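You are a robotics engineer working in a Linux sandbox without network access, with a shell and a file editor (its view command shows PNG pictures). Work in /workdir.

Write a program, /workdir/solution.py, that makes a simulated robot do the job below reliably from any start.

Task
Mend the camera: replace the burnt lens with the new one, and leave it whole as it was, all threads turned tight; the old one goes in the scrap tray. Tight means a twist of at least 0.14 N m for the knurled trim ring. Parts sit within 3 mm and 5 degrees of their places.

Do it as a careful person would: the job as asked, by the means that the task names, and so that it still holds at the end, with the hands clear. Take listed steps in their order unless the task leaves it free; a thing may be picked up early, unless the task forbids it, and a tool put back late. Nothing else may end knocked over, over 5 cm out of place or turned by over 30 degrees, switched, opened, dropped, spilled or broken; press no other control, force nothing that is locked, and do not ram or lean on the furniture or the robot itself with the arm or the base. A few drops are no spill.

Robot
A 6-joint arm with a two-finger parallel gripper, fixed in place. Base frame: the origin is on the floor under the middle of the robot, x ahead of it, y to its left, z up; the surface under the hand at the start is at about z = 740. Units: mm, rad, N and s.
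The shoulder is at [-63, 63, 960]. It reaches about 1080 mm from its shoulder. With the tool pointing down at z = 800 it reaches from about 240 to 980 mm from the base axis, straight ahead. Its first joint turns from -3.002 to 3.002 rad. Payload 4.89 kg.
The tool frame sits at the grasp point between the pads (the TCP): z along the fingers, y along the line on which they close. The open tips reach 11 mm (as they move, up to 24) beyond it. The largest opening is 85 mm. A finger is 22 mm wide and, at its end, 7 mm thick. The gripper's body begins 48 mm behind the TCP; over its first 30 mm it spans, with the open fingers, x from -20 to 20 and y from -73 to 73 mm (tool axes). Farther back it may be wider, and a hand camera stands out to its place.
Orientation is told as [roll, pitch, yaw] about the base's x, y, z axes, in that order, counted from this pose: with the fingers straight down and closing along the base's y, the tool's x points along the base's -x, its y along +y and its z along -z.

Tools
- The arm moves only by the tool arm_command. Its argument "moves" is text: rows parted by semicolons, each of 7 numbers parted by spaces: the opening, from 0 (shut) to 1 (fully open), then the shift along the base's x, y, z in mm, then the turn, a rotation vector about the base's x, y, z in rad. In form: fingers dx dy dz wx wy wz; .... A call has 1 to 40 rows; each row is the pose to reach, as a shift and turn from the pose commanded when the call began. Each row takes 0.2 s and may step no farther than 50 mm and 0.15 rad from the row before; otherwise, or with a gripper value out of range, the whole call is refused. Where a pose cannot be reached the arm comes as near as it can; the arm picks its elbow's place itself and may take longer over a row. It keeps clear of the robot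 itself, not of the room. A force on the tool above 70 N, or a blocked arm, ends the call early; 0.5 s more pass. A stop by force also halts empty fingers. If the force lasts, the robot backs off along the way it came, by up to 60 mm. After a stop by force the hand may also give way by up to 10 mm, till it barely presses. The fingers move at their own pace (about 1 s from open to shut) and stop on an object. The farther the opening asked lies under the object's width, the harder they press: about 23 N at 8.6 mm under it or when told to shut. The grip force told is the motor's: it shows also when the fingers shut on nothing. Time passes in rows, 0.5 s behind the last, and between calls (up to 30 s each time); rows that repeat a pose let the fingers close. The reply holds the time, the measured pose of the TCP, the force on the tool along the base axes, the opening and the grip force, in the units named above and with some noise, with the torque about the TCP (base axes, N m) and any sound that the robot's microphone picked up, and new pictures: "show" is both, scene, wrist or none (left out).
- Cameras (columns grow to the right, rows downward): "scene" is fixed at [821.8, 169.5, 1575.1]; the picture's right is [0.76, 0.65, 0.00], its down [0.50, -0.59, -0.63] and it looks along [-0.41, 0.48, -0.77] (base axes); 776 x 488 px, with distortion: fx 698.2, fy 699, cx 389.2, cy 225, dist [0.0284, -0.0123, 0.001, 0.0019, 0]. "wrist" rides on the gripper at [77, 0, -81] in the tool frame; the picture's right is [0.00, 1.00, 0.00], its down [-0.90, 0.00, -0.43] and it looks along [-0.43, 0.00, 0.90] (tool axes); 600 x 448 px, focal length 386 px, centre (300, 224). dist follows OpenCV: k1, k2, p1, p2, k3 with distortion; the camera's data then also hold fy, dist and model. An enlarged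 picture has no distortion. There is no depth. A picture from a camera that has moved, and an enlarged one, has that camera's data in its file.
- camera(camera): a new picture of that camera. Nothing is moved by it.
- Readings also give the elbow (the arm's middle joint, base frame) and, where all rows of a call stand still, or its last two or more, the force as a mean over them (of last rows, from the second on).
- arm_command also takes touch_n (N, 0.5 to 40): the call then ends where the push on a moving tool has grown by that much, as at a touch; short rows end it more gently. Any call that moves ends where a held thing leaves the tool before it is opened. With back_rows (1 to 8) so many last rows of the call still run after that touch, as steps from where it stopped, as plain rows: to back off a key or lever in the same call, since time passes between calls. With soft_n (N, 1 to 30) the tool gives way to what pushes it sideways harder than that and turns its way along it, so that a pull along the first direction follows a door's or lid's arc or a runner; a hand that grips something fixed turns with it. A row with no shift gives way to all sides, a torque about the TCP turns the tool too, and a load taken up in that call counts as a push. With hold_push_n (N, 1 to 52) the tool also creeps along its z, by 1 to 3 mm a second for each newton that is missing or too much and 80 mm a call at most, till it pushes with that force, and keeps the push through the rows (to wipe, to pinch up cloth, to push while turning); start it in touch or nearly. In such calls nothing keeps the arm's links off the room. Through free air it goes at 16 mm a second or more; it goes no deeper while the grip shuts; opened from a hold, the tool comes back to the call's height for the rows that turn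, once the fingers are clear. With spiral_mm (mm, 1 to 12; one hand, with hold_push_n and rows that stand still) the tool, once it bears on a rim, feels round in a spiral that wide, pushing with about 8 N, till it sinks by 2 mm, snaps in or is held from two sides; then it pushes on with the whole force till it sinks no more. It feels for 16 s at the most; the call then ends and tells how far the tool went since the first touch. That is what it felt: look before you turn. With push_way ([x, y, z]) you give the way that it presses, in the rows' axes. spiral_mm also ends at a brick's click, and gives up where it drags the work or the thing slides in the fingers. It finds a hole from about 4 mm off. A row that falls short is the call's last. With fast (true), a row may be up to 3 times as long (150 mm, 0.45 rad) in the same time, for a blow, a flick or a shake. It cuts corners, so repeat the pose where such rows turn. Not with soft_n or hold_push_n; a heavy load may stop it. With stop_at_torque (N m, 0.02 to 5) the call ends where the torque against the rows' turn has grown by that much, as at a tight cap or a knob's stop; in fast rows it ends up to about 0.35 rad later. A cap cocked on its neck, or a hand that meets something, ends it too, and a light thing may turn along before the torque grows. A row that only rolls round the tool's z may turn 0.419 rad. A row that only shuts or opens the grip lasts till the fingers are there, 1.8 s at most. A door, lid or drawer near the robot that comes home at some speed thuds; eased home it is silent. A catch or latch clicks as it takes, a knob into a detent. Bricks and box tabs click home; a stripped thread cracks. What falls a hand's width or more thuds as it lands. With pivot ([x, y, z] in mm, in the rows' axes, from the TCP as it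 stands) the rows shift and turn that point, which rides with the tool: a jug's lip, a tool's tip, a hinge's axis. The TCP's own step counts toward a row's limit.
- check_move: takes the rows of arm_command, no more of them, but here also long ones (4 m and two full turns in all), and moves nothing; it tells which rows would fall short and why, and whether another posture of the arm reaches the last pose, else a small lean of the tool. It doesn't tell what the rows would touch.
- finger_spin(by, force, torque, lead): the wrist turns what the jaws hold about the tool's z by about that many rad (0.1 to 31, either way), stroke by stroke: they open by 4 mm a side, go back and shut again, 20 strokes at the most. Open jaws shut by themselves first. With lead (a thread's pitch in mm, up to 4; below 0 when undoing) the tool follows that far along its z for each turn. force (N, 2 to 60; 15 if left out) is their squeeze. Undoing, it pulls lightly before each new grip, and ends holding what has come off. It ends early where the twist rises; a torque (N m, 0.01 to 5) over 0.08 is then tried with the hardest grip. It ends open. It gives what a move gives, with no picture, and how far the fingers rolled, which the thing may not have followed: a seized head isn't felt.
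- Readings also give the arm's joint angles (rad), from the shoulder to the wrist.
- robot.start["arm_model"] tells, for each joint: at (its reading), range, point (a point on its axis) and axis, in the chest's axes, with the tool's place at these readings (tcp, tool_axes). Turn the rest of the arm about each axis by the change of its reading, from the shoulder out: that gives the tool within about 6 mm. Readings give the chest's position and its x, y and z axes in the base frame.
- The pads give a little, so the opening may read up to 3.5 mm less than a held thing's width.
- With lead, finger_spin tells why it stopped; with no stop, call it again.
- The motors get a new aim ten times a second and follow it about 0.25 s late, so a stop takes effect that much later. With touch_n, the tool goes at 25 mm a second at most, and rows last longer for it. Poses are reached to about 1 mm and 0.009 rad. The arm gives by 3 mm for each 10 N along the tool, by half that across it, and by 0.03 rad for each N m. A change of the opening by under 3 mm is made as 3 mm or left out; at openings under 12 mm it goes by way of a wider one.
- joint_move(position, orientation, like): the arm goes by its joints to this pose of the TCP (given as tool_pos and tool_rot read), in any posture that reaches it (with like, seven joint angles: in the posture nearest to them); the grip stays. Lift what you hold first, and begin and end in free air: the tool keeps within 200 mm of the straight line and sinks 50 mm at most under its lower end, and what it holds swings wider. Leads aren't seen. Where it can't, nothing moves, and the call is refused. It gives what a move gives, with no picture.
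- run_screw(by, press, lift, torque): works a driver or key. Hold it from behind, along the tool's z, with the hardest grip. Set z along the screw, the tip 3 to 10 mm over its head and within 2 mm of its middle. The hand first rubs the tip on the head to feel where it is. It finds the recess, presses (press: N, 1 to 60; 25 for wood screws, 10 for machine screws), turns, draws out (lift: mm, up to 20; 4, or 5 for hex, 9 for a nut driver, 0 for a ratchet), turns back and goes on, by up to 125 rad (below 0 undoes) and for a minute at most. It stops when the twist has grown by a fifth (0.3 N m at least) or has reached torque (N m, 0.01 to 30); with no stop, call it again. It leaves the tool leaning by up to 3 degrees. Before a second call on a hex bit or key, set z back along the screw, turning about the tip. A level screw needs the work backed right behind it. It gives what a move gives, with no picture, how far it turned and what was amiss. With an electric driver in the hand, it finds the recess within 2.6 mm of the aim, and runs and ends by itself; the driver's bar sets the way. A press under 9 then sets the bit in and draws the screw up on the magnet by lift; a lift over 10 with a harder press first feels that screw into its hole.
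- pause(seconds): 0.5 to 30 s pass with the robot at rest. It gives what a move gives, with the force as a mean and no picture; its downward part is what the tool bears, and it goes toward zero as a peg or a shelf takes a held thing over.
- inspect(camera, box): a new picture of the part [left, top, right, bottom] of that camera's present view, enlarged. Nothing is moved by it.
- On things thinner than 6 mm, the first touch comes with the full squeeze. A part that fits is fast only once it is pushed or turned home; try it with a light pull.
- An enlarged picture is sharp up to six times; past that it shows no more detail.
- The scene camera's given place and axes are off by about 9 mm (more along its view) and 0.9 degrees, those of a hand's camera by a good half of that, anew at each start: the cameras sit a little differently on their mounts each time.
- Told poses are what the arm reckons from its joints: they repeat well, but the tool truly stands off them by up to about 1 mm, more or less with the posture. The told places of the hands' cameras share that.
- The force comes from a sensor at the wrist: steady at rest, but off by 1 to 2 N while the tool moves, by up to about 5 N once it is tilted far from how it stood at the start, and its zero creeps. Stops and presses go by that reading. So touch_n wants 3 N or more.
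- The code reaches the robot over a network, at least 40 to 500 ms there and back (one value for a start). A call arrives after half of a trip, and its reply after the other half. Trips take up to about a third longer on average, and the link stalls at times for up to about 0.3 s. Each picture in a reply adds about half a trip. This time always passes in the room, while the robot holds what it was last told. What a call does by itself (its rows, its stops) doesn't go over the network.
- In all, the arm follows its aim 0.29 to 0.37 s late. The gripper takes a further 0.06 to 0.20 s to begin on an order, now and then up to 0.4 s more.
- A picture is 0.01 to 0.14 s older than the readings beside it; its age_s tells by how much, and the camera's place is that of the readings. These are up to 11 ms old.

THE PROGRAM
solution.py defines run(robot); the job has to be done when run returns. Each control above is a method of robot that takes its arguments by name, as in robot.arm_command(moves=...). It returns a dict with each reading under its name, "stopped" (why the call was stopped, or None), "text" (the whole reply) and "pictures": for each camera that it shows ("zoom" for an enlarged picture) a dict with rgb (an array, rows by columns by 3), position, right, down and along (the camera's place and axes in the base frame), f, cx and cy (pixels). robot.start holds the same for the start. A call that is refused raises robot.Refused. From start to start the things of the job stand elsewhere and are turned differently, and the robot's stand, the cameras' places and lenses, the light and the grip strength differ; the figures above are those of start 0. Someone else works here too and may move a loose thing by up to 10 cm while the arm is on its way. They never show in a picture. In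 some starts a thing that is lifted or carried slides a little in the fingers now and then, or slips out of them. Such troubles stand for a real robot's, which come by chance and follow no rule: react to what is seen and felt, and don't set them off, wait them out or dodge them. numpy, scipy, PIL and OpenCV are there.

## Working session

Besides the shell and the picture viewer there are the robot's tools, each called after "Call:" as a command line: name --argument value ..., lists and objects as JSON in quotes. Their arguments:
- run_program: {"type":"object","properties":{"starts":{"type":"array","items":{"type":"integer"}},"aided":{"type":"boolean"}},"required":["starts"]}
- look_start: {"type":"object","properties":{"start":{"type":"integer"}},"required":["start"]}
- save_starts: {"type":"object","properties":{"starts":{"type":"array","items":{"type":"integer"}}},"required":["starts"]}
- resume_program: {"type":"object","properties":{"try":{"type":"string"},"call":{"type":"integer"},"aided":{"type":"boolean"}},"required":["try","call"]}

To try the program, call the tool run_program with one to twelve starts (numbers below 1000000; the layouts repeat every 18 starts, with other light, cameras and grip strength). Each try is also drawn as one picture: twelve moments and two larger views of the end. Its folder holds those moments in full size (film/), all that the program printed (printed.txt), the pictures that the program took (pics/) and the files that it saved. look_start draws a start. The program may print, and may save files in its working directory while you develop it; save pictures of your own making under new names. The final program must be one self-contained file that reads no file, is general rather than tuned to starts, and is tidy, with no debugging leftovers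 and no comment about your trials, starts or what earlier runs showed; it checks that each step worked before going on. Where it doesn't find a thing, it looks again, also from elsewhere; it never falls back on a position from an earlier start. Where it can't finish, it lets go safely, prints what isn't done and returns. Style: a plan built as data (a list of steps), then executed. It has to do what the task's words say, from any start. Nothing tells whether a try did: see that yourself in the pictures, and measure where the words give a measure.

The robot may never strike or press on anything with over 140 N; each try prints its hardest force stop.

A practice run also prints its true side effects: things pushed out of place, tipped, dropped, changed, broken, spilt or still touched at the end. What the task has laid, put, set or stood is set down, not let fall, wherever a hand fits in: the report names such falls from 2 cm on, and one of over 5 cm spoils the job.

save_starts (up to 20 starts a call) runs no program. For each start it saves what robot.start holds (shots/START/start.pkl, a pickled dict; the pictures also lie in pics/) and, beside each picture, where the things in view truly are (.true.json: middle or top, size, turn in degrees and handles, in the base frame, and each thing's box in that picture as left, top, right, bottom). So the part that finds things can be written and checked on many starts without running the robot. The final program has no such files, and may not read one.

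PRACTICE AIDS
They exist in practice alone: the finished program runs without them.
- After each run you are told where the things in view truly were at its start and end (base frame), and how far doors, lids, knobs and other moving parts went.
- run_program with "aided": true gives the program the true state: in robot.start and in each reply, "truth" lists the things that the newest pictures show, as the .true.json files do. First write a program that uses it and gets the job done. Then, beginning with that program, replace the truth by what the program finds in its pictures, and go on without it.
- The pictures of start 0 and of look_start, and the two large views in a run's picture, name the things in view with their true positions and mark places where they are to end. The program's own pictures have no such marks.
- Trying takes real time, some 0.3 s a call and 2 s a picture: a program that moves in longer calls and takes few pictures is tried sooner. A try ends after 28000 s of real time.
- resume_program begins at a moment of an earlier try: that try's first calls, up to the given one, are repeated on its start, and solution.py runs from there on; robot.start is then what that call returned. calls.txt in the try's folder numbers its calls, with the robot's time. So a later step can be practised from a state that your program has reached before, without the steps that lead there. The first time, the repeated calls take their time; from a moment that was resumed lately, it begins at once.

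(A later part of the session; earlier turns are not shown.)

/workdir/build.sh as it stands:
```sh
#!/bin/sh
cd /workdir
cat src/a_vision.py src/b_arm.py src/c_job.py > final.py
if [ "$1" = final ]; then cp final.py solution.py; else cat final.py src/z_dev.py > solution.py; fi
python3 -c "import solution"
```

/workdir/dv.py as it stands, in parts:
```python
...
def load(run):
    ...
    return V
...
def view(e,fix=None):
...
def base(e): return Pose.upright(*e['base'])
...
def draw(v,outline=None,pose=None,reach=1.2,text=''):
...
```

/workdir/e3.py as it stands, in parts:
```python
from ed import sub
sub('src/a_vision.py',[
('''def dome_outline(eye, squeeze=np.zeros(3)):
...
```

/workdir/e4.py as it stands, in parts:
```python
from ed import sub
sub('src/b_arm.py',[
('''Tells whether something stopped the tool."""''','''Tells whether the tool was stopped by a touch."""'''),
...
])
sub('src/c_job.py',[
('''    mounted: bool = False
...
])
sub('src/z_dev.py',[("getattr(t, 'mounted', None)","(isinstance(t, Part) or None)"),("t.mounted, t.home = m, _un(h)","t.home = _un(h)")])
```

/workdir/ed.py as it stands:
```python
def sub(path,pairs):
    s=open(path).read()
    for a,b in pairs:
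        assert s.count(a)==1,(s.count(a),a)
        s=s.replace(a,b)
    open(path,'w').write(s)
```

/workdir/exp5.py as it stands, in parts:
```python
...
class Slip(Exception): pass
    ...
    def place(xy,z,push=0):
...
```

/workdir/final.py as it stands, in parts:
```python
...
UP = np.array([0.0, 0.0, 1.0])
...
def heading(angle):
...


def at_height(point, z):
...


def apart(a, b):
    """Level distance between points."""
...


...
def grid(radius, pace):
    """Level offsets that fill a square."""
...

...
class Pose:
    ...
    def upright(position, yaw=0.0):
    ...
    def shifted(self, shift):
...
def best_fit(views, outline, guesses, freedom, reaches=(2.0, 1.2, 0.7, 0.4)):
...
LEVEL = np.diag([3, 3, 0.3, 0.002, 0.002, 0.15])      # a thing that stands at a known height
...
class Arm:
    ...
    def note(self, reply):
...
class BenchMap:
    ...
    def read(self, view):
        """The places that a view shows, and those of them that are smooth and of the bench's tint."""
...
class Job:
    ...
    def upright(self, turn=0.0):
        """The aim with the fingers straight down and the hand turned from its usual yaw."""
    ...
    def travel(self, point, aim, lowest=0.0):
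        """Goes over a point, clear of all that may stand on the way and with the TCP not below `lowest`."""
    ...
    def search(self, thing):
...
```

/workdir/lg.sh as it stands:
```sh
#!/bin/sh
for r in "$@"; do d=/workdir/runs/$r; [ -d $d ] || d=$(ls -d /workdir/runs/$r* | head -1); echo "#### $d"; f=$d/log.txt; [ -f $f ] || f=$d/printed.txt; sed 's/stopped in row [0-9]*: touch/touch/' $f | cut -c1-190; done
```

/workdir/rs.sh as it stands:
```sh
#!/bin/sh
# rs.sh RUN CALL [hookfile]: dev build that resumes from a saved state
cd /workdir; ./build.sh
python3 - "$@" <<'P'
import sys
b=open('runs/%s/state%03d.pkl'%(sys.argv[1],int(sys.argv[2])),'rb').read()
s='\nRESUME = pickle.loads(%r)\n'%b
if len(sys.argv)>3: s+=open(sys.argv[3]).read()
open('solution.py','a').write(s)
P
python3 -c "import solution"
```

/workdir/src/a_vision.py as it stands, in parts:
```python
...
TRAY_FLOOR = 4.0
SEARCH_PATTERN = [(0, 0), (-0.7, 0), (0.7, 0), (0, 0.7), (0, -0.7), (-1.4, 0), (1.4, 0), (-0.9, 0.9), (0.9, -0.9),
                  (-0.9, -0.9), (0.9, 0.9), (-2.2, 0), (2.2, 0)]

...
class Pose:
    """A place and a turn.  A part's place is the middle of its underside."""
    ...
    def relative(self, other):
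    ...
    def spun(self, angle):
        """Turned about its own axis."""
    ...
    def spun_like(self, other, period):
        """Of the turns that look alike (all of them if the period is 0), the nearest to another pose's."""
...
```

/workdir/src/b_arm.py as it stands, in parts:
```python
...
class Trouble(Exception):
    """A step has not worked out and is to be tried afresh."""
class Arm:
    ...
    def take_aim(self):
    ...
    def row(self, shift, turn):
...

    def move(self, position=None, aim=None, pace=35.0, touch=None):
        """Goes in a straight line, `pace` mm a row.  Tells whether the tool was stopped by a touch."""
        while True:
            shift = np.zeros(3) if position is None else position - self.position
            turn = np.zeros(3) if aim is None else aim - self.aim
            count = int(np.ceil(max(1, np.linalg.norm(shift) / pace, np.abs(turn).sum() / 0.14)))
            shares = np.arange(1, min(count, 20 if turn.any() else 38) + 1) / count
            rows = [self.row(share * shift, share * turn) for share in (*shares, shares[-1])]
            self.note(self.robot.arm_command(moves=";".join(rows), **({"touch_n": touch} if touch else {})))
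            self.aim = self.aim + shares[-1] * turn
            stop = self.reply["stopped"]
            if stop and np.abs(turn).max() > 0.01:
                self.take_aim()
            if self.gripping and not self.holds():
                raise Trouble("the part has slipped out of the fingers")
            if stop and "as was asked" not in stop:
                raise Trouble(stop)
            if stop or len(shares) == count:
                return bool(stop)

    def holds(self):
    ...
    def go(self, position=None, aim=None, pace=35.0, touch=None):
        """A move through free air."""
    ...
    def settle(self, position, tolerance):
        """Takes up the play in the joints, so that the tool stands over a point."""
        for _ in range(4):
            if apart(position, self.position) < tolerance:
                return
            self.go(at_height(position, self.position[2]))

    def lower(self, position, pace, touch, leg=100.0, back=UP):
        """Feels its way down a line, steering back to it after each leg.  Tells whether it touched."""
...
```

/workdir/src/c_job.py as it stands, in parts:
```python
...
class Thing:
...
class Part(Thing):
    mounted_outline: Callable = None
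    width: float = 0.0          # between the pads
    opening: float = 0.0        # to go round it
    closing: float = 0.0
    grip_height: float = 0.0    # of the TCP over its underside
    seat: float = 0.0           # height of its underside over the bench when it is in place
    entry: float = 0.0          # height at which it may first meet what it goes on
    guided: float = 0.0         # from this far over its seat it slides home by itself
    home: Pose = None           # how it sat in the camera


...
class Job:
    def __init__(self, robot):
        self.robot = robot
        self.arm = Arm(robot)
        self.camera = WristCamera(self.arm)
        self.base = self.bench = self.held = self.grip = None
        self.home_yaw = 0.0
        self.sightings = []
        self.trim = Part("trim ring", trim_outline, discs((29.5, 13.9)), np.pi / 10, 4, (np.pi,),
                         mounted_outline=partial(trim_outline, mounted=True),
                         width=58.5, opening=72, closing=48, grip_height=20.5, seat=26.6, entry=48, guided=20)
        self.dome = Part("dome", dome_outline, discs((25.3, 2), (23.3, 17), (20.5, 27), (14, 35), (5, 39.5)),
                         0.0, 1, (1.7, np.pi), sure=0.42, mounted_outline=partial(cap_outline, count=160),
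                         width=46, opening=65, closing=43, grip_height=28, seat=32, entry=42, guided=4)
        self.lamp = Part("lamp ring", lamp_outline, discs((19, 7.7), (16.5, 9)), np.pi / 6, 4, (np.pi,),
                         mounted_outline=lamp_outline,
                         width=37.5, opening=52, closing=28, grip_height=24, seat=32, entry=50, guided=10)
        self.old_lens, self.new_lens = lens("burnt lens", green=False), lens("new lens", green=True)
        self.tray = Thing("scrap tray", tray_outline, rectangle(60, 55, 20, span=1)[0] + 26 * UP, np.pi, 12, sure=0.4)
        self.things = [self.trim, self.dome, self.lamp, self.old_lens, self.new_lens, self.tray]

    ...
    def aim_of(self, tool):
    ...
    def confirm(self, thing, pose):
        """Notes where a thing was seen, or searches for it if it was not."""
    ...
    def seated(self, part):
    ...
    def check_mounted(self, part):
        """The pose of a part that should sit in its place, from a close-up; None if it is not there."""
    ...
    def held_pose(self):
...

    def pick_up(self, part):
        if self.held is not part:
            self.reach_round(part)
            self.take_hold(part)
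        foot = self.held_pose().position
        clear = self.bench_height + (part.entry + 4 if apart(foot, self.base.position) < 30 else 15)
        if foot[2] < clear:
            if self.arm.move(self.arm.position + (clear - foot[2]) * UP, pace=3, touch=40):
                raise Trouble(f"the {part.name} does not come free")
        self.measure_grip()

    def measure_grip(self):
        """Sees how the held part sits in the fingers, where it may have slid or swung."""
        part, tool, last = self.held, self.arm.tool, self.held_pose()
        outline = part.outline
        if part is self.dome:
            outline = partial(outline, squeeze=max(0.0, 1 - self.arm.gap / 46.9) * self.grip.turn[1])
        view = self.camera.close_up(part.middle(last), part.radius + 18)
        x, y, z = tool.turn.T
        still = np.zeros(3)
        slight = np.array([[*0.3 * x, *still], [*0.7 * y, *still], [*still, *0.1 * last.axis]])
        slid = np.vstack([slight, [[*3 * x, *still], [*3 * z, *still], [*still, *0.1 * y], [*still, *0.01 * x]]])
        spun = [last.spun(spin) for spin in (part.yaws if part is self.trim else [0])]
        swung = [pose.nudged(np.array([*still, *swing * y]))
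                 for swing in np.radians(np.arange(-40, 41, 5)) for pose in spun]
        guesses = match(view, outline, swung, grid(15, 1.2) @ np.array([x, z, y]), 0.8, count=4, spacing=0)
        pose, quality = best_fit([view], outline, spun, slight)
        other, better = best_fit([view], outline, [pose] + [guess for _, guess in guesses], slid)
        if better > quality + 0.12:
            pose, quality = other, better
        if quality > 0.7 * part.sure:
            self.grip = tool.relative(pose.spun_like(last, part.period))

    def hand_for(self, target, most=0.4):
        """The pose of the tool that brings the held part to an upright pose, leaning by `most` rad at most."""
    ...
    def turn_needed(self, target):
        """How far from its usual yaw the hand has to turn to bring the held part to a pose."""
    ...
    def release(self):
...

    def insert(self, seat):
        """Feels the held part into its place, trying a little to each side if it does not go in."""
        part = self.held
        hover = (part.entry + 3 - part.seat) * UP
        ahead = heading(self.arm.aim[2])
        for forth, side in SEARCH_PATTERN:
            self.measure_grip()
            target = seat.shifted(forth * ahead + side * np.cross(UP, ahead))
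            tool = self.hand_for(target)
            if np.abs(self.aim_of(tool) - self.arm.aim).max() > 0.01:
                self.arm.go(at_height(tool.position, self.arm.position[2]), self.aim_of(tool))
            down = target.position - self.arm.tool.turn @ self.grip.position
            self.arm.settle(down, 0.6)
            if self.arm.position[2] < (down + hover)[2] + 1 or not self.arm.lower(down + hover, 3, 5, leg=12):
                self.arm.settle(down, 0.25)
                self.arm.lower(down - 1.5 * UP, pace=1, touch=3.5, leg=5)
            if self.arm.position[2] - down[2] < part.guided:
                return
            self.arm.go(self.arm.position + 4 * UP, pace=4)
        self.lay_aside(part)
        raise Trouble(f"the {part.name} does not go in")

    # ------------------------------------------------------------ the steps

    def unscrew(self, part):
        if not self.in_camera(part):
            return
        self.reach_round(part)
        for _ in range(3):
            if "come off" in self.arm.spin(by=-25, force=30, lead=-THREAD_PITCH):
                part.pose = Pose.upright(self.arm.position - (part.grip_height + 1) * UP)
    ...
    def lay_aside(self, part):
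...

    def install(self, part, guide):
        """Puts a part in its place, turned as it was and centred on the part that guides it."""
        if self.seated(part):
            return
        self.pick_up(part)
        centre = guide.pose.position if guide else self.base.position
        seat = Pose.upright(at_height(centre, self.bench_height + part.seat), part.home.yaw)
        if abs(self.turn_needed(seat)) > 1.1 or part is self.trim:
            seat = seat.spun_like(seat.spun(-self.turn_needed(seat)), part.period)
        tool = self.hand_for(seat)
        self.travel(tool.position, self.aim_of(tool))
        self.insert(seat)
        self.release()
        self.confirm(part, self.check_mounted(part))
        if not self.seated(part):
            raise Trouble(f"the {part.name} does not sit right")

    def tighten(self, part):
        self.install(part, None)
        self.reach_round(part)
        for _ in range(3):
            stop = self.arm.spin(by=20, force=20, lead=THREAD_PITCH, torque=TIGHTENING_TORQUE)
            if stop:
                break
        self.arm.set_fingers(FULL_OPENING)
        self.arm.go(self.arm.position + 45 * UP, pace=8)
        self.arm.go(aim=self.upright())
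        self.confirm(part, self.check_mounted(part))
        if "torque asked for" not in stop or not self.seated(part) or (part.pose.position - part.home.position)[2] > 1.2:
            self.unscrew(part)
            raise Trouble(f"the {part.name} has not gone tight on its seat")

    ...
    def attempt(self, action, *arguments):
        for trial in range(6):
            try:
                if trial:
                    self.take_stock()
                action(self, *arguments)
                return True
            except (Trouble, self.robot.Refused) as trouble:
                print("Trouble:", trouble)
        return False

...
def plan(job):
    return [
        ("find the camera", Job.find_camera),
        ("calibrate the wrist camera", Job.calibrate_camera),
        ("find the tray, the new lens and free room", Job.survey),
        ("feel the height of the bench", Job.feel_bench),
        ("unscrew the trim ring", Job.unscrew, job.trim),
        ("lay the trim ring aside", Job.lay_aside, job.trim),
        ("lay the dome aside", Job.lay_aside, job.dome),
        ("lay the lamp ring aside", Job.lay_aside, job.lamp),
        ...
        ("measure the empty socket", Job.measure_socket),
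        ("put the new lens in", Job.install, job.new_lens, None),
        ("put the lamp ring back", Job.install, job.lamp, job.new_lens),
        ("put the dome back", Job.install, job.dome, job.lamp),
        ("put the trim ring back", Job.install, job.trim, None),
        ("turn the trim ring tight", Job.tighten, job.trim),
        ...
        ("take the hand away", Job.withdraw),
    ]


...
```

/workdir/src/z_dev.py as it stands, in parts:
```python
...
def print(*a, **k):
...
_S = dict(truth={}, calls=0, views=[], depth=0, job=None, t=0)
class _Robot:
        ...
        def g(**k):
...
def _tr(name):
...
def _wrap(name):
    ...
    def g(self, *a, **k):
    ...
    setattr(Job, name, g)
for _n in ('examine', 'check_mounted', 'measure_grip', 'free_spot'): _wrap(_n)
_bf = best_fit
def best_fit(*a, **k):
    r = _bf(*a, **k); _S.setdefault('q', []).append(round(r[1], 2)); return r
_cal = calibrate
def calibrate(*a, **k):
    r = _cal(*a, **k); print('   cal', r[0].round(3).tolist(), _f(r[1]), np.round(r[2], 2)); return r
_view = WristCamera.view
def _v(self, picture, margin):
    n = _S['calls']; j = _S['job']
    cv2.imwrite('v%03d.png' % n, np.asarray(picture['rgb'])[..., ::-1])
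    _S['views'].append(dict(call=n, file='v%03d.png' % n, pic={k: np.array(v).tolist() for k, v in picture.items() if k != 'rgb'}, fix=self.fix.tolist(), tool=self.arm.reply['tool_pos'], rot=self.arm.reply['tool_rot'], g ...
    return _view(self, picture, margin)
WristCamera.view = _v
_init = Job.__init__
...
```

Call:
resume_program --try "023_start19" --call 214 --aided true

```text
start 19: the program ran to its end; ended at 813 s after 162 calls; force stops 0; side effects: none; picture: runs/028_start19/film.png
truly, at the start (base frame, mm): new lens middle [495.0, 491.0, 752.0], turned -85.0 degrees; lamp ring middle [510.0, 660.0, 776.0], turned 0.0 degrees; clear dome middle [510.0, 660.0, 792.0], turned 0.0 degrees; knurled trim ring middle [510.0, 660.0, 774.0], turned 0.0 degrees; burnt lens middle [510.0, 660.0, 778.0], turned 0.0 degrees; wdc scrap top [340.0, 710.0, 744.0], turned 0.0 degrees; keypad case middle [-20.0, 650.0, 750.0], turned 0.0 degrees; keypad board middle [160.0, 590.0, 764.0], turned 0.0 degrees; switch plate middle [160.0, 670.0, 756.0], turned 0.0 degrees; plate holder middle [160.0, 670.0, 747.0], turned 0.0 degrees
truly, at the end (base frame, mm): new lens middle [510.0, 660.0, 778.0], turned -90.0 degrees; lamp ring middle [511.0, 661.0, 776.0], turned 1.0 degrees; clear dome middle [511.0, 661.0, 792.0], turned -6.0 degrees; knurled trim ring middle [408.0, 552.0, 747.0], turned 0.0 degrees; burnt lens middle [340.0, 710.0, 756.0], turned 0.0 degrees; wdc scrap top [340.0, 710.0, 744.0], turned 0.0 degrees; scrap tray middle [340.0, 710.0, 753.0], turned 0.0 degrees; camera parts holder middle [695.0, 680.0, 743.0], turned 0.0 degrees; leaflet middle [573.0, 938.0, 873.0], turned -2.0 degrees; switch plate middle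 [160.0, 670.0, 756.0], turned 0.0 degrees; keypad board middle [160.0, 590.0, 764.0], turned 0.0 degrees; plate holder middle [160.0, 670.0, 747.0], turned 0.0 degrees; volume knob middle [160.0, 745.0, 753.0], turned 0.0 degrees
! g.5 h3 -0.02 -0.14 | dn |  0.04 -0.22
! g.5 h3  0.13 -0.16 | dn | -0.09 -0.20
! g.5 h3 -0.21  0.08 | dn | -0.09 -0.08
! g.5 h3 -0.23  0.01 | dn | -0.17 -0.07
! g.5 h3  0.35  0.15 |  0.35  0.15 |  0.37  0.29 | -0.97 -0.60 |  0.01  0.27 | dn |  0.35  0.15
! g.5 h3 -0.26 -0.42 | -0.15  0.42 | -0.29  0.44 |  0.04 -0.32 | -0.04 -0.38 | -0.04 -0.38 |  0.37  0.56 | dn |  0.47  0.26
! g.5 h3 -0.24 -0.37 | -0.24 -0.37 | -0.18  0.05 | dn | -0.02  0.17
! g.5 h3  0.87  0.50 | -0.65 -0.16 |  0.11 -0.33 | -0.01  0.33 | -0.01  0.33 | -0.15 -0.15 | dn |  0.29 -0.07
! g.5 h3 -0.54 -0.21 |  0.57  0.64 |  0.32 -0.18 | -0.30 -0.03 | -0.38 -0.09 | -0.38 -0.09 |  0.46 -0.20 | dn |  0.58 -0.36
! g.35 h3 -0.19  0.19 | dn | -0.19  0.19
! g.35 h3  0.30  0.12 |  0.30  0.12 |  0.22  0.06 | dn |  0.30  0.12
! g.35 h3 -0.82 -0.73 |  0.06 -0.06 | dn |  0.34 -0.10
! g.35 h3 -0.35  0.42 | -0.44 -0.28 | -0.40 -0.50 |  0.33  0.19 |  0.33  0.19 |  0.19  0.20 | dn |  0.33  0.19
! g.35 h3  0.01 -0.64 |  0.01 -0.64 |  0.16  0.48 |  0.16  0.48 | -0.07 -0.70 |  0.20  0.26 |  0.12  0.20 | dn |  0.00  0.36
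! g.35 h3  0.35 -0.56 |  0.21 -0.54 |  0.21 -0.04 | dn |  0.59  0.12
! g.35 h3  0.14 -0.01 | dn |  0.40 -0.19
! g.35 h3 -0.30 -0.07 | -0.30 -0.07 | -0.38 -0.13 | -0.38 -0.13 | -0.46 -0.19 | -0.31  0.43 |  0.33  0.42 | dn |  0.80  0.14
! g.35 h3 -0.70  0.09 | -0.70  0.09 |  0.14 -0.02 | dn |  0.50  0.00
! g.5 h2 -0.05 -0.32 | -0.11 -0.24 | dn | -0.19 -0.30
! g.5 h2 -0.01  0.29 | dn | -0.25  0.11
! g.5 h2 -0.27 -0.48 | -0.02  0.34 |  0.60  0.19 |  0.60  0.19 | -0.36 -0.04 | -0.51 -0.16 |  0.29 -0.55 | dn |  0.19 -0.25
! g.5 h2 -0.05  0.01 | dn |  0.11  0.14
! g.5 h2 -0.21 -0.18 | dn | -0.17  0.10
! g.5 h2  0.24 -0.33 |  0.33  0.37 | -0.65  0.50 |  0.33  0.37 |  0.22 -0.47 | -0.57  0.56 |  0.33  0.37 | dn |  0.33  0.37
! g.5 h2  0.14 -0.52 |  0.08 -0.44 | -0.00 -0.50 | -0.03  0.36 | -0.03  0.36 | -0.16 -0.62 |  0.01  0.14 | dn |  0.07  0.06
! g.5 h2 -0.28  0.18 | -0.28  0.18 | -0.28  0.18 |  0.29 -0.40 |  0.15 -0.38 |  0.15 -0.38 |  0.36  0.17 | dn |  0.44  0.23
! g.5 h2 -0.09  0.35 | -0.09  0.35 | -0.54 -0.87 | -0.25  0.23 |  0.61  0.26 | -0.45  0.33 |  0.18 -0.82 | dn |  0.28 -0.62
The camera is mended.
```

```bash
cd /workdir && python3 - <<'E'
import pickle,glob,numpy as np
s=pickle.load(open(sorted(glob.glob('shots/*/start.pkl'))[0],'rb'))
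m=s['arm_model']
print(m if not isinstance(m,dict) else '\n'.join(f'{k}: {v}' for k,v in m.items()))
E
```

```text
at: [1.0931, -0.08255, 0.0, 2.05006, 1.96838, 1.57045, 1.09345]
range: [[-2.96706, 2.96706], [-1.65806, 1.95477], [0.0, 0.0], [0.03491, 2.86234], [-1.15192, 4.76475], [-2.96706, 2.96706], [-3.05433, 3.05433]]
point: [[60.0, 0.0, 0.0], [-62.6, 63.4, 0.0], [-62.6, 63.4, 0.0], [37.7, -27.9, 423.6], [203.9, 293.2, 272.1], [91.1, 351.6, 272.1], [137.1, 440.5, 172.2]]
axis: [[0.0, 0.0, 1.0], [-0.8881, 0.4597, 0.0], [0.0, 0.0, 0.0], [-0.8881, 0.4597, 0.0], [0.8881, -0.4597, 0.0], [-0.4597, -0.8881, -0.0009], [0.0001, 0.001, -1.0]]
slides: [False, False, False, False, False, False, False]
tcp: [137.1, 440.6, 30.2]
tool_axes: [[-1.0, 0.0003, -0.0001], [0.0003, 1.0, 0.001], [0.0001, 0.001, -1.0]]
```

```bash
cd /workdir && cat > h_arm.py <<'E'
def _t(job):
    arm = job.arm
    p = job.base.position + [0, 0, 125]
    job.travel(p, job.upright(), p[2])
    ahead = heading(arm.aim[2]); side = np.cross(UP, ahead)
    B = np.array([ahead, side, UP])
    rng = np.random.default_rng(1)
    def call(path, w=np.zeros(3), **k):
        rows = [" ".join(f"{v:.5f}" for v in (arm.opening / 85, *s, *w)) for s in path]
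        arm.note(job.robot.arm_command(moves=';'.join(rows + rows[-1:]), **k))
    def e(t): return '%5.2f %5.2f' % tuple((B @ (arm.position - t))[:2])
    hop = lambda m, h: [m + h * UP, m + h * UP * 2 / 3, m + h * UP / 3, m] if h else [m]
    for name, gain, h in (('w h3', .8, 3), ('w h0', 1, 0)):
        for i in range(11):
            t = p + np.array([*rng.uniform(-1.5, 1.5, 2), 0])
            out = []; W = np.zeros(3)
            for k in range(7):
                m = t - arm.position
                if k:
                    m = at_height(m, 0) * gain; w = np.cross(m, UP) / 242; W += w
                    call(hop(m, h), w, touch_n=3.5)
                else: call(hop(m, 3), touch_n=3.5)
                out.append(e(t))
                if apart(t, arm.position) < 0.25: break
            out.append('dn')
            call([-UP, -2 * UP, -3 * UP, -4 * UP], touch_n=3.5); out.append(e(t))
            call([2 * UP, 4 * UP], -W)
            print('!', name, ' | '.join(out), W.round(4))
def HOOK(job, steps):
    return [('t', _t)]
E
./rs.sh 023_start19 214 h_arm.py
```

```text
(no output)
```

Call:
resume_program --try "023_start19" --call 214 --aided true

```text
start 19: the program ran to its end; ended at 749 s after 140 calls; force stops 0; side effects: none; picture: runs/029_start19/film.png
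truly, at the start (base frame, mm): new lens middle [495.0, 491.0, 752.0], turned -85.0 degrees; lamp ring middle [510.0, 660.0, 776.0], turned 0.0 degrees; clear dome middle [510.0, 660.0, 792.0], turned 0.0 degrees; knurled trim ring middle [510.0, 660.0, 774.0], turned 0.0 degrees; burnt lens middle [510.0, 660.0, 778.0], turned 0.0 degrees; wdc scrap top [340.0, 710.0, 744.0], turned 0.0 degrees; keypad case middle [-20.0, 650.0, 750.0], turned 0.0 degrees; keypad board middle [160.0, 590.0, 764.0], turned 0.0 degrees; switch plate middle [160.0, 670.0, 756.0], turned 0.0 degrees; plate holder middle [160.0, 670.0, 747.0], turned 0.0 degrees
truly, at the end (base frame, mm): new lens middle [510.0, 660.0, 778.0], turned -90.0 degrees; lamp ring middle [511.0, 661.0, 776.0], turned 1.0 degrees; clear dome middle [511.0, 661.0, 792.0], turned -6.0 degrees; knurled trim ring middle [408.0, 552.0, 747.0], turned 0.0 degrees; burnt lens middle [340.0, 710.0, 756.0], turned 0.0 degrees; wdc scrap top [340.0, 710.0, 744.0], turned 0.0 degrees; scrap tray middle [340.0, 710.0, 753.0], turned 0.0 degrees; camera parts holder middle [695.0, 680.0, 743.0], turned 0.0 degrees; leaflet middle [573.0, 938.0, 873.0], turned -2.0 degrees; switch plate middle [160.0, 670.0, 756.0], turned 0.0 degrees; keypad board middle [160.0, 590.0, 764.0], turned 0.0 degrees; plate holder middle [160.0, 670.0, 747.0], turned 0.0 degrees; volume knob middle [160.0, 745.0, 753.0], turned 0.0 degrees
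! w h3  0.30  0.10 |  0.22  0.04 | dn |  0.30  0.10 [-0.001   0.0003  0.    ]
! w h3 -0.03  0.22 | dn |  0.06  0.42 [0. 0. 0.]
! w h3 -0.39 -0.18 | -0.39 -0.18 | -0.25 -0.20 |  0.90  0.43 | -0.31 -0.12 | -0.25 -0.20 |  0.18  0.89 | dn |  0.06  0.55 [ 0.0027 -0.0003  0.    ]
! w h3 -0.20 -0.35 | -0.20 -0.35 |  0.55  0.47 |  0.44 -0.37 | -0.70 -0.36 |  0.37  0.71 |  0.20 -0.55 | dn |  0.22 -0.41 [-0.0001  0.0011  0.    ]
! w h3 -0.43  0.18 | -0.43  0.18 |  0.59 -0.17 | -0.11 -0.07 | dn | -0.27 -0.19 [ 0.0003 -0.0011  0.    ]
! w h3 -0.04  0.12 | dn | -0.18  0.14 [0. 0. 0.]
! w h3  0.22  0.35 |  0.08  0.37 | -0.21 -0.73 |  0.02  0.45 |  0.02  0.45 | -0.06  0.39 | -0.37 -0.85 | dn | -0.29 -0.79 [-0.0027 -0.0033  0.    ]
! w h3  0.71  0.38 |  0.27 -0.21 | -0.51 -0.17 | -0.45 -0.25 |  0.45  0.55 |  0.22 -0.63 |  0.25  0.65 | dn |  0.43  0.41 [-0.0011  0.0022  0.    ]
! w h3 -0.48 -0.29 | -0.48 -0.29 |  0.71  0.62 | -0.34 -0.31 | -0.34 -0.31 |  0.61  0.42 | -0.08 -0.49 | dn | -0.20 -0.33 [ 0.0011 -0.0003  0.    ]
! w h3  0.05 -0.12 | dn | -0.09 -0.11 [0. 0. 0.]
! w h3 -0.46  0.29 |  0.56 -0.06 |  0.50  0.02 | -0.60  0.31 |  0.22  0.06 | dn |  0.34 -0.10 [-0.0011 -0.0015  0.    ]
! w h0 -0.42  0.07 | -0.42  0.07 |  0.28 -0.02 |  0.28 -0.02 |  0.28 -0.02 | -0.48  0.15 |  0.56 -0.06 | dn |  0.68 -0.22 [ 0.001  -0.0021  0.    ]
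! w h0 -0.06 -0.12 | dn | -0.36 -0.22 [0. 0. 0.]
! w h0 -0.19 -0.04 | dn | -0.35 -0.16 [0. 0. 0.]
! w h0 -0.59 -0.15 |  0.46  0.78 |  0.35 -0.06 | -0.91  0.11 |  0.41 -0.14 |  0.49 -0.08 | -0.61  0.21 | dn | -0.41  0.12 [-0.0019 -0.0011  0.    ]
! w h0 -0.47  0.79 |  0.26 -0.67 |  0.40  0.31 | -0.30 -0.09 | -0.30 -0.09 |  0.72 -0.44 | -0.31  0.91 | dn | -0.41  0.71 [-0.0005  0.0014  0.    ]
! w h0 -0.16 -0.08 | dn | -0.10 -0.16 [0. 0. 0.]
! w h0 -0.62 -0.35 |  0.54  0.28 |  0.60  0.20 | -0.43 -0.58 | -0.42  0.56 |  0.61 -0.80 | -0.13  0.66 | dn | -0.14  0.52 [0.0008 0.0029 0.    ]
! w h0 -0.04  0.32 | -0.25 -0.72 | -0.20  0.20 | -0.22  0.06 | dn |  0.02  0.24 [ 0.0021 -0.0006  0.    ]
! w h0  0.19  0.19 |  0.19  0.19 | -0.44 -0.79 |  0.02  0.57 | -0.41 -0.51 | -0.04  0.65 |  0.39 -0.41 | dn |  0.47 -0.35 [ 0.0009 -0.0022  0.    ]
! w h0 -0.15 -0.14 | dn | -0.15 -0.14 [0. 0. 0.]
! w h0 -0.03  0.15 | dn |  0.31  0.04 [0. 0. 0.]
The camera is mended.
```

```bash
cd /workdir && cat > e5.py <<'E'
from dv import *
import re
ims=[]
for s in range(18,30):
    run='023_start%d'%s; V=load(run)
    L=open(f'runs/{run}/log.txt').read()
    L2=L[L.index('== put the dome back'):]
    m=re.search(r'check_mounted@(\d+) dome <(\S+) (\S+) (\S+)',L2); ref=np.array([float(m[i]) for i in (2,3,4)])
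    L3=L[L.index('== put the trim ring back'):]
    calls=[int(c) for c in re.findall(r'grip@(\d+) trim',L3)]
    for c in calls[1:2]+(calls[3:5] if s==24 else []):
        e=V[c]; v=view(e); b=base(e)
        o=partial(cap_outline,count=160)
        p,q=best_fit([v],o,[b.shifted(32*UP+d) for d in grid(1,1)],LEVEL)
        print(s,c,e['tool'][2]-21-b.position[2],(p.position-ref).round(2),round(q,2),'dome-base',(ref-b.position).round(1))
        ims.append(draw(v,o,p,text=f'{s} {c} {q:.2f}'))
cv2.imwrite('m.png',np.vstack([np.hstack([cv2.resize(i,(450,336)) for i in ims[k:k+4]]) for k in (0,4,8)]))
E
python3 e5.py
```

```text
18 247 84.875 [-0.   -0.33 -0.07] 0.66 dome-base [-0.4 -1.3 32.1]
19 227 84.4083333333333 [0.21 0.04 0.04] 0.8 dome-base [ 1.  1. 32.]
20 252 84.47500000000002 [-0.22 -0.09 -0.04] 0.62 dome-base [ 0.3 -0.1 32.1]
21 241 84.72500000000002 [0.22 0.21 0.01] 0.79 dome-base [-0.5  0.1 32. ]
22 234 84.26666666666665 [0.23 0.03 0.03] 0.67 dome-base [ 0.3 -0.9 32. ]
23 238 84.63333333333333 [0.32 0.11 0.01] 0.75 dome-base [ 0.3  1.3 32. ]
24 243 84.40000000000009 [-0.14  0.03  0.04] 0.77 dome-base [ 1.3 -0.5 32. ]
24 274 84.30000000000007 [-0.58  0.4  -0.  ] 0.22 dome-base [ 1.3 -0.5 32. ]
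24 278 74.60000000000002 [ 0.52  0.87 -0.02] 0.23 dome-base [ 1.3 -0.5 32. ]
25 244 85.23333333333335 [-0.11  0.09 -0.01] 0.64 dome-base [ 0.2 -0.5 32. ]
26 238 84.29999999999995 [0.17 0.02 0.04] 0.74 dome-base [-0.7  0.6 32. ]
27 240 83.33333333333337 [-0.1  0.1 -0. ] 0.7 dome-base [-0.5 -0.4 32. ]
28 248 84.4416666666666 [-0.14 -0.39 -0.01] 0.74 dome-base [ 0.4  0.5 32. ]
29 246 84.68333333333328 [ 0.08 -0.02  0.04] 0.75 dome-base [ 0.6  0.5 32. ]
```

View /workdir/m.png

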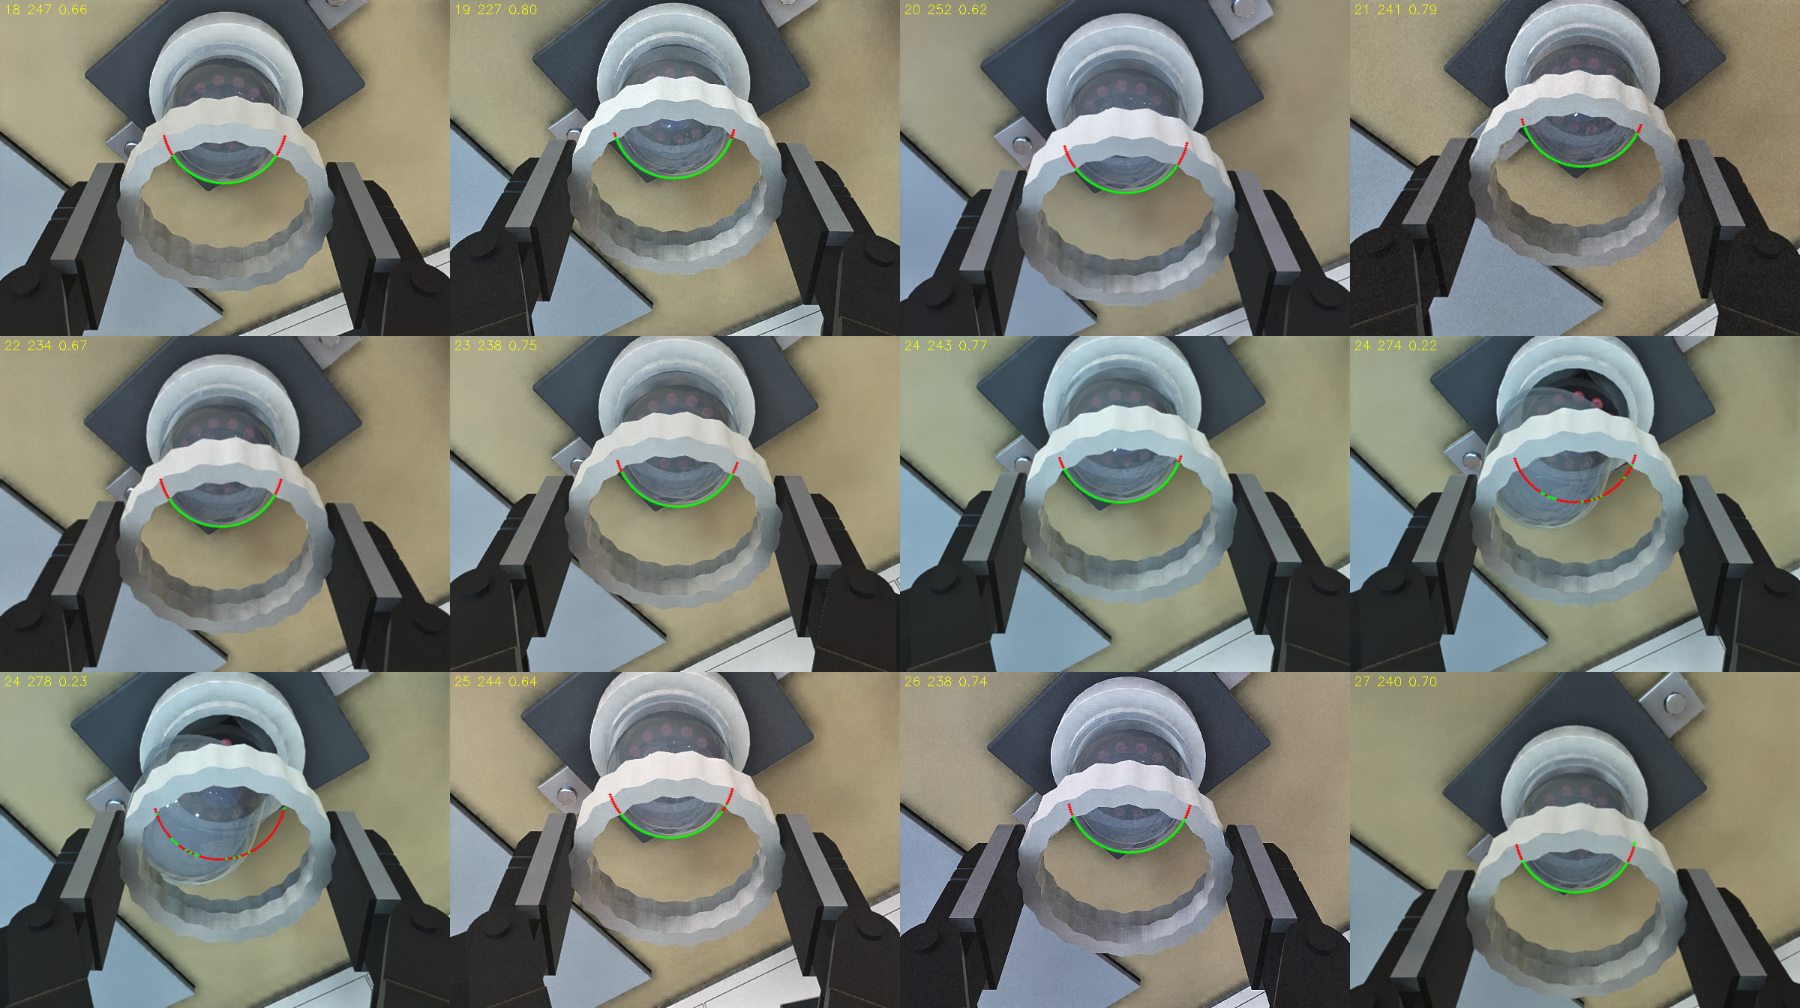

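```bash
cd /workdir && python3 - <<'E'
from ed import sub
sub('src/b_arm.py',[
('''            rows = [self.row(share * shift, share * turn) for share in (*shares, shares[-1])]
            self.note(self.robot.arm_command(moves=";".join(rows), **({"touch_n": touch} if touch else {})))
            self.aim = self.aim + shares[-1] * turn
            stop = self.reply["stopped"]
            if stop and np.abs(turn).max() > 0.01:
                self.take_aim()
            if self.gripping and not self.holds():
                raise Trouble("the part has slipped out of the fingers")
            if stop and "as was asked" not in stop:
                raise Trouble(stop)
            if stop or len(shares) == count:
                return bool(stop)
''','''            touched = self.follow([(share * shift, share * turn) for share in shares], touch)
            if touched or len(shares) == count:
                return touched
'''),
('''    def move(self, position=None''','''    def follow(self, path, touch=None):
        """Runs through some (shift, turn) and rests at the last.  Tells whether a touch has stopped the tool."""
        moves = ";".join(self.row(*step) for step in path + path[-1:])
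        self.note(self.robot.arm_command(moves=moves, **({"touch_n": touch} if touch else {})))
        stop, turn = self.reply["stopped"], path[-1][1]
        self.aim = self.aim + turn
        if stop and np.abs(turn).max() > 0.01:
            self.take_aim()
        if self.gripping and not self.holds():
            raise Trouble("the part has slipped out of the fingers")
        if stop and "as was asked" not in stop:
            raise Trouble(stop)
        return bool(stop)

    def move(self, position=None'''),
('''        """Takes up the play in the joints, so that the tool stands over a point."""
        for _ in range(4):
            if apart(position, self.position) < tolerance:
                return
            self.go(at_height(position, self.position[2]))
''','''        """Brings the tool right over a point, with little hops: at rest the joints don't follow small changes."""
        for _ in range(7):
            miss = apart(position, self.position)
            if miss < tolerance:
                return
            shift = at_height(position - self.position, 0) * min(0.5 + miss / 8, 1, 30 / miss)
            self.follow([(shift + rise * UP, np.zeros(3)) for rise in (3, 2, 1, 0)], touch=8)
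'''),
])
sub('src/a_vision.py',[
('''SEARCH_PATTERN = [(0, 0), (-0.7, 0), (0.7, 0), (0, 0.7), (0, -0.7), (-1.4, 0), (1.4, 0), (-0.9, 0.9), (0.9, -0.9),
                  (-0.9, -0.9), (0.9, 0.9), (-2.2, 0), (2.2, 0)]''',
'''SEARCH_PATTERN = [(0, 0), (0, 0), (-0.6, 0), (0.6, 0), (0, 0.6), (0, -0.6), (-1.2, 0), (1.2, 0), (-0.8, 0.8),
                  (0.8, -0.8), (-0.8, -0.8), (0.8, 0.8), (-2, 0), (2, 0)]'''),
])
s=open('src/c_job.py').read()
a=s.index('    def insert(self, seat):'); b=s.index('    # ------------------------------------------------------------ the steps')
s=s[:a]+'''    def sight_dome(self, view):
        """Notes where the dome stands, which has play, as seen through the held trim ring.  Tells if it is there."""
        guesses = [self.base.shifted(self.dome.seat * UP + shift) for shift in grid(1.2, 1.2)]
        pose, quality = best_fit([view], self.dome.mounted_outline, guesses, LEVEL)
        there = quality > 0.47 and apart(pose.position, self.base.position) < 3
        if there:
            self.dome.pose = Pose.upright(pose.position)
        return there

    def tool_for(self, foot):
        """Where the TCP has to be for the held part's underside to be at a point."""
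        return foot - self.arm.tool.turn @ self.grip.position

    def line_up(self, seat, offset, tolerance):
        """Brings the held part level and just over what it goes on.  Tells whether it got there untouched."""
        part = self.held
        centre = (part.guide.pose if part.guide else self.base).position
        mouth = Pose(at_height(centre + offset, self.bench_height + part.entry + 3), seat.turn)
        tool = self.hand_for(mouth)
        if np.abs(self.aim_of(tool) - self.arm.aim).max() > 0.01:
            self.arm.go(at_height(tool.position, self.arm.position[2]), self.aim_of(tool))
        over = self.tool_for(mouth.position)
        if self.arm.position[2] > over[2] + 1.5:
            self.arm.settle(over, 0.8)
            if self.arm.lower(over, pace=3, touch=5, leg=20):
                return False
        self.arm.settle(over, tolerance)
        return True

    def insert(self, seat):
        """Feels the held part into its place, trying a little to each side if it does not go in."""
        part, ahead = self.held, heading(self.arm.aim[2])
        offsets = [forth * ahead + side * np.cross(UP, ahead) for forth, side in SEARCH_PATTERN]
        self.measure_grip()
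        self.line_up(seat, offsets[0], 1.0)
        for offset in offsets:
            view = self.measure_grip()
            guide_there = part is not self.trim or self.sight_dome(view)
            if self.line_up(seat, offset, 0.35):
                entered = self.tool_for(self.base.position + (part.entry - 4) * UP)
                if not self.arm.move(at_height(self.arm.position, entered[2]), pace=1, touch=3.5):
                    self.arm.lower(self.tool_for(seat.position + offset - 1.5 * UP), pace=1, touch=3.5, leg=5)
            rise = self.held_pose().position[2] - seat.position[2]
            if rise < part.guided:
                return
            self.arm.go(self.arm.position + max(3, part.entry + 3 - part.seat - rise) * UP, pace=3)
            if not guide_there:
                break
        self.lay_aside(part)
        raise Trouble(f"the {part.name} does not go in")

'''+s[b:]
open('src/c_job.py','w').write(s)
sub('src/c_job.py',[
('''    home: Pose = None           # how it sat in the camera
''','''    guide: "Part" = None        # the part that it goes over
    home: Pose = None           # how it sat in the camera
'''),
('seat=26.6, entry=48, guided=20','seat=26.6, entry=45, guided=9'),
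('''        self.tray = Thing(''','''        self.trim.guide, self.dome.guide, self.lamp.guide = self.dome, self.lamp, self.new_lens
        self.tray = Thing('''),
('''            self.grip = tool.relative(pose.spun_like(last, part.period))
''','''            self.grip = tool.relative(pose.spun_like(last, part.period))
        return view
'''),
('''        """Sees how the held part sits in the fingers, where it may have slid or swung."""''',
 '''        """Sees how the held part sits in the fingers, where it may have slid or swung.  Gives the view."""'''),
('''    def install(self, part, guide):
        """Puts a part in its place, turned as it was and centred on the part that guides it."""
        if self.seated(part):
            return
        self.pick_up(part)
        centre = guide.pose.position if guide else self.base.position
        seat = Pose.upright(at_height(centre, self.bench_height + part.seat), part.home.yaw)
''','''    def check_seat(self, part):
        """Looks whether a part that was left in its place is still there."""
        if self.seated(part):
            self.travel(self.base.position, self.upright())
            self.confirm(part, self.check_mounted(part))

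    def install(self, part):
        """Puts a part in its place, turned as it was, once all that goes under it is in place."""
        if self.seated(part):
            return
        if part.guide and not self.held and apart(part.pose.position, self.base.position) > 50:
            self.check_seat(part.guide)
            self.install(part.guide)
        self.pick_up(part)
        seat = Pose.upright(self.base.position + part.seat * UP, part.home.yaw)
'''),
('''        self.install(part, None)
        self.reach_round''','''        self.install(part)
        self.reach_round'''),
('Job.install, job.new_lens, None)','Job.install, job.new_lens)'),
('Job.install, job.lamp, job.new_lens)','Job.install, job.lamp)'),
('Job.install, job.dome, job.lamp)','Job.install, job.dome)'),
('Job.install, job.trim, None)','Job.install, job.trim)'),
('''    def pick_up(self, part):
        if self.held is not part:
''','''    def pick_up(self, part):
        if self.held is not part:
            if self.held:
                self.lay_aside(self.held)
'''),
('''            except (Trouble, self.robot.Refused) as trouble:''','''            except (Trouble, self.robot.Refused, ValueError, IndexError) as trouble:'''),
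])
sub('src/z_dev.py',[
("for _n in ('examine', 'check_mounted', 'measure_grip', 'free_spot'): _wrap(_n)",
"""for _n in ('examine', 'check_mounted', 'measure_grip', 'free_spot'): _wrap(_n)
_sd = Job.sight_dome
def _sdw(self, view):
    _S['q'] = []; r = _sd(self, view); print('   dome@%d' % _S['calls'], r, (self.dome.pose.position - self.base.position).round(2), _S['q'], _tr('dome')); return r
Job.sight_dome = _sdw
_lu = Job.line_up
def _luw(self, seat, offset, tol):
    r = _lu(self, seat, offset, tol); g = self.held.guide; c = (g.pose if g else self.base).position; a = heading(self.arm.aim[2]); d = self.held_pose().position - c
    print('   lined@%d' % _S['calls'], r, 'ahead %.2f side %.2f' % (d @ a, d @ np.cross(UP, a)), 'foot %.1f' % (self.held_pose().position[2] - self.bench_height)); return r
Job.line_up = _luw
_rel = Job.release
def _relw(self):
    print('   release@%d' % _S['calls'], self.held.name, (self.held_pose().position - self.base.position).round(1)); _rel(self)
Job.release = _relw"""),
])
E
cat > h_trim.py <<'E'
def _probe(job):
    part = job.trim
    job.pick_up(part)
    seat = Pose.upright(at_height(job.base.position, job.bench_height + part.seat), 0)
    seat = seat.spun(-job.turn_needed(seat))
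    tool = job.hand_for(seat); job.travel(tool.position, job.aim_of(tool)); job.measure_grip()
    ahead = heading(job.arm.aim[2]); side = np.cross(UP, ahead)
    job.line_up(seat, np.zeros(3), 1.0)
    for f, s in [(0, 0), (0, 0), (0, .6), (0, -.6), (.6, 0), (-.6, 0), (0, 0)] * 2:
        job.sight_dome(job.measure_grip())
        job.line_up(seat, f * ahead + s * side, 0.35)
        d0 = job.held_pose().position - job.dome.pose.position
        t = job.arm.move(at_height(job.arm.position, job.tool_for(job.base.position + 41 * UP)[2]), pace=1, touch=3.5)
        d = job.held_pose().position - job.dome.pose.position
        print('!', (f, s), 'HIT' if t else 'in ', 'before %.2f %.2f after %.2f %.2f foot %.1f' % (d0 @ ahead, d0 @ side, d @ ahead, d @ side, d[2] + 32), (job.dome.pose.position - job.base.position).round(1))
        job.arm.go(at_height(job.arm.position, job.tool_for(job.base.position + 48 * UP)[2]), pace=3)
def HOOK(job, steps):
    return [('probe', _probe)] + steps
E
./rs.sh 023_start19 214 h_trim.py
```

```text
(no output)
```

Call:
resume_program --try "023_start19" --call 214 --aided true

```text
start 19: the program ran to its end; ended at 847 s after 152 calls; force stops 0; side effects: none; picture: runs/030_start19/film.png
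truly, at the start (base frame, mm): new lens middle [495.0, 491.0, 752.0], turned -85.0 degrees; lamp ring middle [510.0, 660.0, 776.0], turned 0.0 degrees; clear dome middle [510.0, 660.0, 792.0], turned 0.0 degrees; knurled trim ring middle [510.0, 660.0, 774.0], turned 0.0 degrees; burnt lens middle [510.0, 660.0, 778.0], turned 0.0 degrees; wdc scrap top [340.0, 710.0, 744.0], turned 0.0 degrees; keypad case middle [-20.0, 650.0, 750.0], turned 0.0 degrees; keypad board middle [160.0, 590.0, 764.0], turned 0.0 degrees; switch plate middle [160.0, 670.0, 756.0], turned 0.0 degrees; plate holder middle [160.0, 670.0, 747.0], turned 0.0 degrees
truly, at the end (base frame, mm): new lens middle [510.0, 660.0, 778.0], turned -90.0 degrees; lamp ring middle [511.0, 661.0, 776.0], turned 1.0 degrees; clear dome middle [511.0, 660.0, 792.0], turned -6.0 degrees; knurled trim ring middle [510.0, 660.0, 774.0], turned -1.0 degrees; burnt lens middle [340.0, 710.0, 756.0], turned 0.0 degrees; wdc scrap top [340.0, 710.0, 744.0], turned 0.0 degrees; scrap tray middle [340.0, 710.0, 753.0], turned 0.0 degrees; keypad board middle [160.0, 590.0, 764.0], turned 0.0 degrees; switch plate middle [160.0, 670.0, 756.0], turned 0.0 degrees; plate holder middle [160.0, 670.0, 747.0], turned 0.0 degrees; camera parts holder middle [695.0, 680.0, 743.0], turned 0.0 degrees; volume knob middle [160.0, 745.0, 753.0], turned 0.0 degrees; leaflet middle [573.0, 938.0, 873.0], turned -2.0 degrees
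! (0, 0) in  before 0.31 0.22 after 0.19 0.38 foot 40.9 [ 1.3  1.1 32.1]
! (0, 0) in  before 0.25 0.21 after 0.31 0.13 foot 41.3 [ 1.3  1.1 32.1]
! (0, 0.6) in  before -0.84 0.30 after -0.84 0.30 foot 41.3 [ 1.3  1.  32.1]
! (0, -0.6) HIT before 0.27 -1.09 after -0.40 -0.94 foot 43.8 [ 1.5  1.1 32.1]
! (0.6, 0) in  before 0.32 -0.04 after 0.44 -0.16 foot 40.4 [ 1.3  0.8 32. ]
! (-0.6, 0) in  before -0.49 0.18 after -0.52 -0.10 foot 40.8 [ 1.7  1.2 32.2]
! (0, 0) in  before -0.13 0.11 after -0.21 0.05 foot 41.4 [ 1.4  0.9 32.1]
! (0, 0) in  before -0.12 0.05 after -0.38 0.23 foot 40.7 [ 1.4  0.9 32.1]
! (0, 0) in  before -0.16 -0.02 after -0.04 -0.18 foot 41.3 [ 1.4  0.9 32.1]
! (0, 0.6) in  before 0.11 0.90 after 0.03 0.84 foot 41.1 [ 1.4  0.9 32.1]
! (0, -0.6) in  before -0.11 -0.38 after 0.13 -0.20 foot 41.3 [ 1.5  0.9 32. ]
! (0.6, 0) HIT before 0.68 0.27 after 0.82 0.21 foot 43.5 [ 1.7  1.  32.1]
! (-0.6, 0) in  before -0.33 0.38 after -0.33 0.38 foot 40.4 [ 1.5  0.9 32.1]
! (0, 0) in  before -0.44 0.28 after -0.28 0.40 foot 41.2 [ 1.5  1.  32.1]
The camera is mended.
```

```bash
cd /workdir && ./lg.sh 030_start19 | tail -22; ./rs.sh 023_start24 227 h_trim.py
```

```text
   dome@105 True [ 1.5   0.95 32.08] [0.88]  TRUE [512.0, 661.0] foot 772.0 yaw -6.0 tilt 0
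   lined@112 True ahead -0.44 side 0.28 foot 48.5
! (0, 0) in  before -0.44 0.28 after -0.28 0.40 foot 41.2 [ 1.5  1.  32.1]
== put the trim ring back @114 t=716 cpu=11
   grip@116 trim ring [0.91 0.60 20.95] pitch -3.4 roll -0.4 q [0.89, 0.88] gap 58.5 <509.5 661.9 788.9 y-140 t0.2>  TRUE [511.0, 661.0] foot 789.0 yaw -1.0 tilt 0
   grip@119 trim ring [1.15 0.29 20.95] pitch -3.4 roll -0.4 q [0.9, 0.89] gap 58.5 <509.0 661.4 824.3 y-140 t0.2>  TRUE [511.0, 660.0] foot 824.0 yaw 0.0 tilt 0
   lined@123 True ahead -0.24 side 0.27 foot 47.5
   grip@124 trim ring [0.94 0.31 20.95] pitch -3.4 roll -0.4 q [0.9, 0.9] gap 58.5 <509.9 662.1 787.1 y-140 t0.2>  TRUE [511.0, 661.0] foot 787.0 yaw 0.0 tilt 0
   dome@124 True [ 1.46  0.87 32.04] [0.88]  TRUE [512.0, 661.0] foot 772.0 yaw -6.0 tilt 0
   lined@124 True ahead 0.05 side 0.31 foot 47.5
   stop@128 touch [508.5, 660.5, 790.5] [0.2, 0.1, -0.3] 58.0
   release@128 trim ring [-0.1 -0.2 29.9]
   check_mounted@131 trim ring <508.7 660.6 769.5 y-140 t0.1> q [0.88, 0.55]  TRUE [510.0, 660.0] foot 770.0 yaw 0.0 tilt 0
== turn the trim ring tight @131 t=748 cpu=13
   check_mounted@135 trim ring <508.8 660.9 769.4 y-140 t0.1> q [0.9, 0.65]  TRUE [510.0, 660.0] foot 770.0 yaw 0.0 tilt 0
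   spin {'by': 20, 'force': 20, 'lead': 1.5, 'torque': 0.35} the twist at the wrist rose to the torque asked for [509.1, 660.9, 788.5] [-0.004, -0.002, 0.639] 12.654 72.5
   check_mounted@144 trim ring <508.7 660.8 766.4 y-140 t0.0> q [0.86, 0.87]  TRUE [510.0, 660.0] foot 767.0 yaw -1.0 tilt 0
== see that the burnt lens is still in the tray @144 t=835 cpu=13
   examine@149 scrap tray <338.2 710.6 740.0 y0 t0.1> q [0.74]  TRUE [340.0, 710.0] foot 0 yaw 0.0 tilt None
   examine@150 burnt lens <338.2 711.0 744.1 y0 t0.2> q [0.59, 0.91]  TRUE [340.0, 710.0] foot 744.0 yaw 0.0 tilt 0
== take the hand away @150 t=841 cpu=15
The camera is mended.
```

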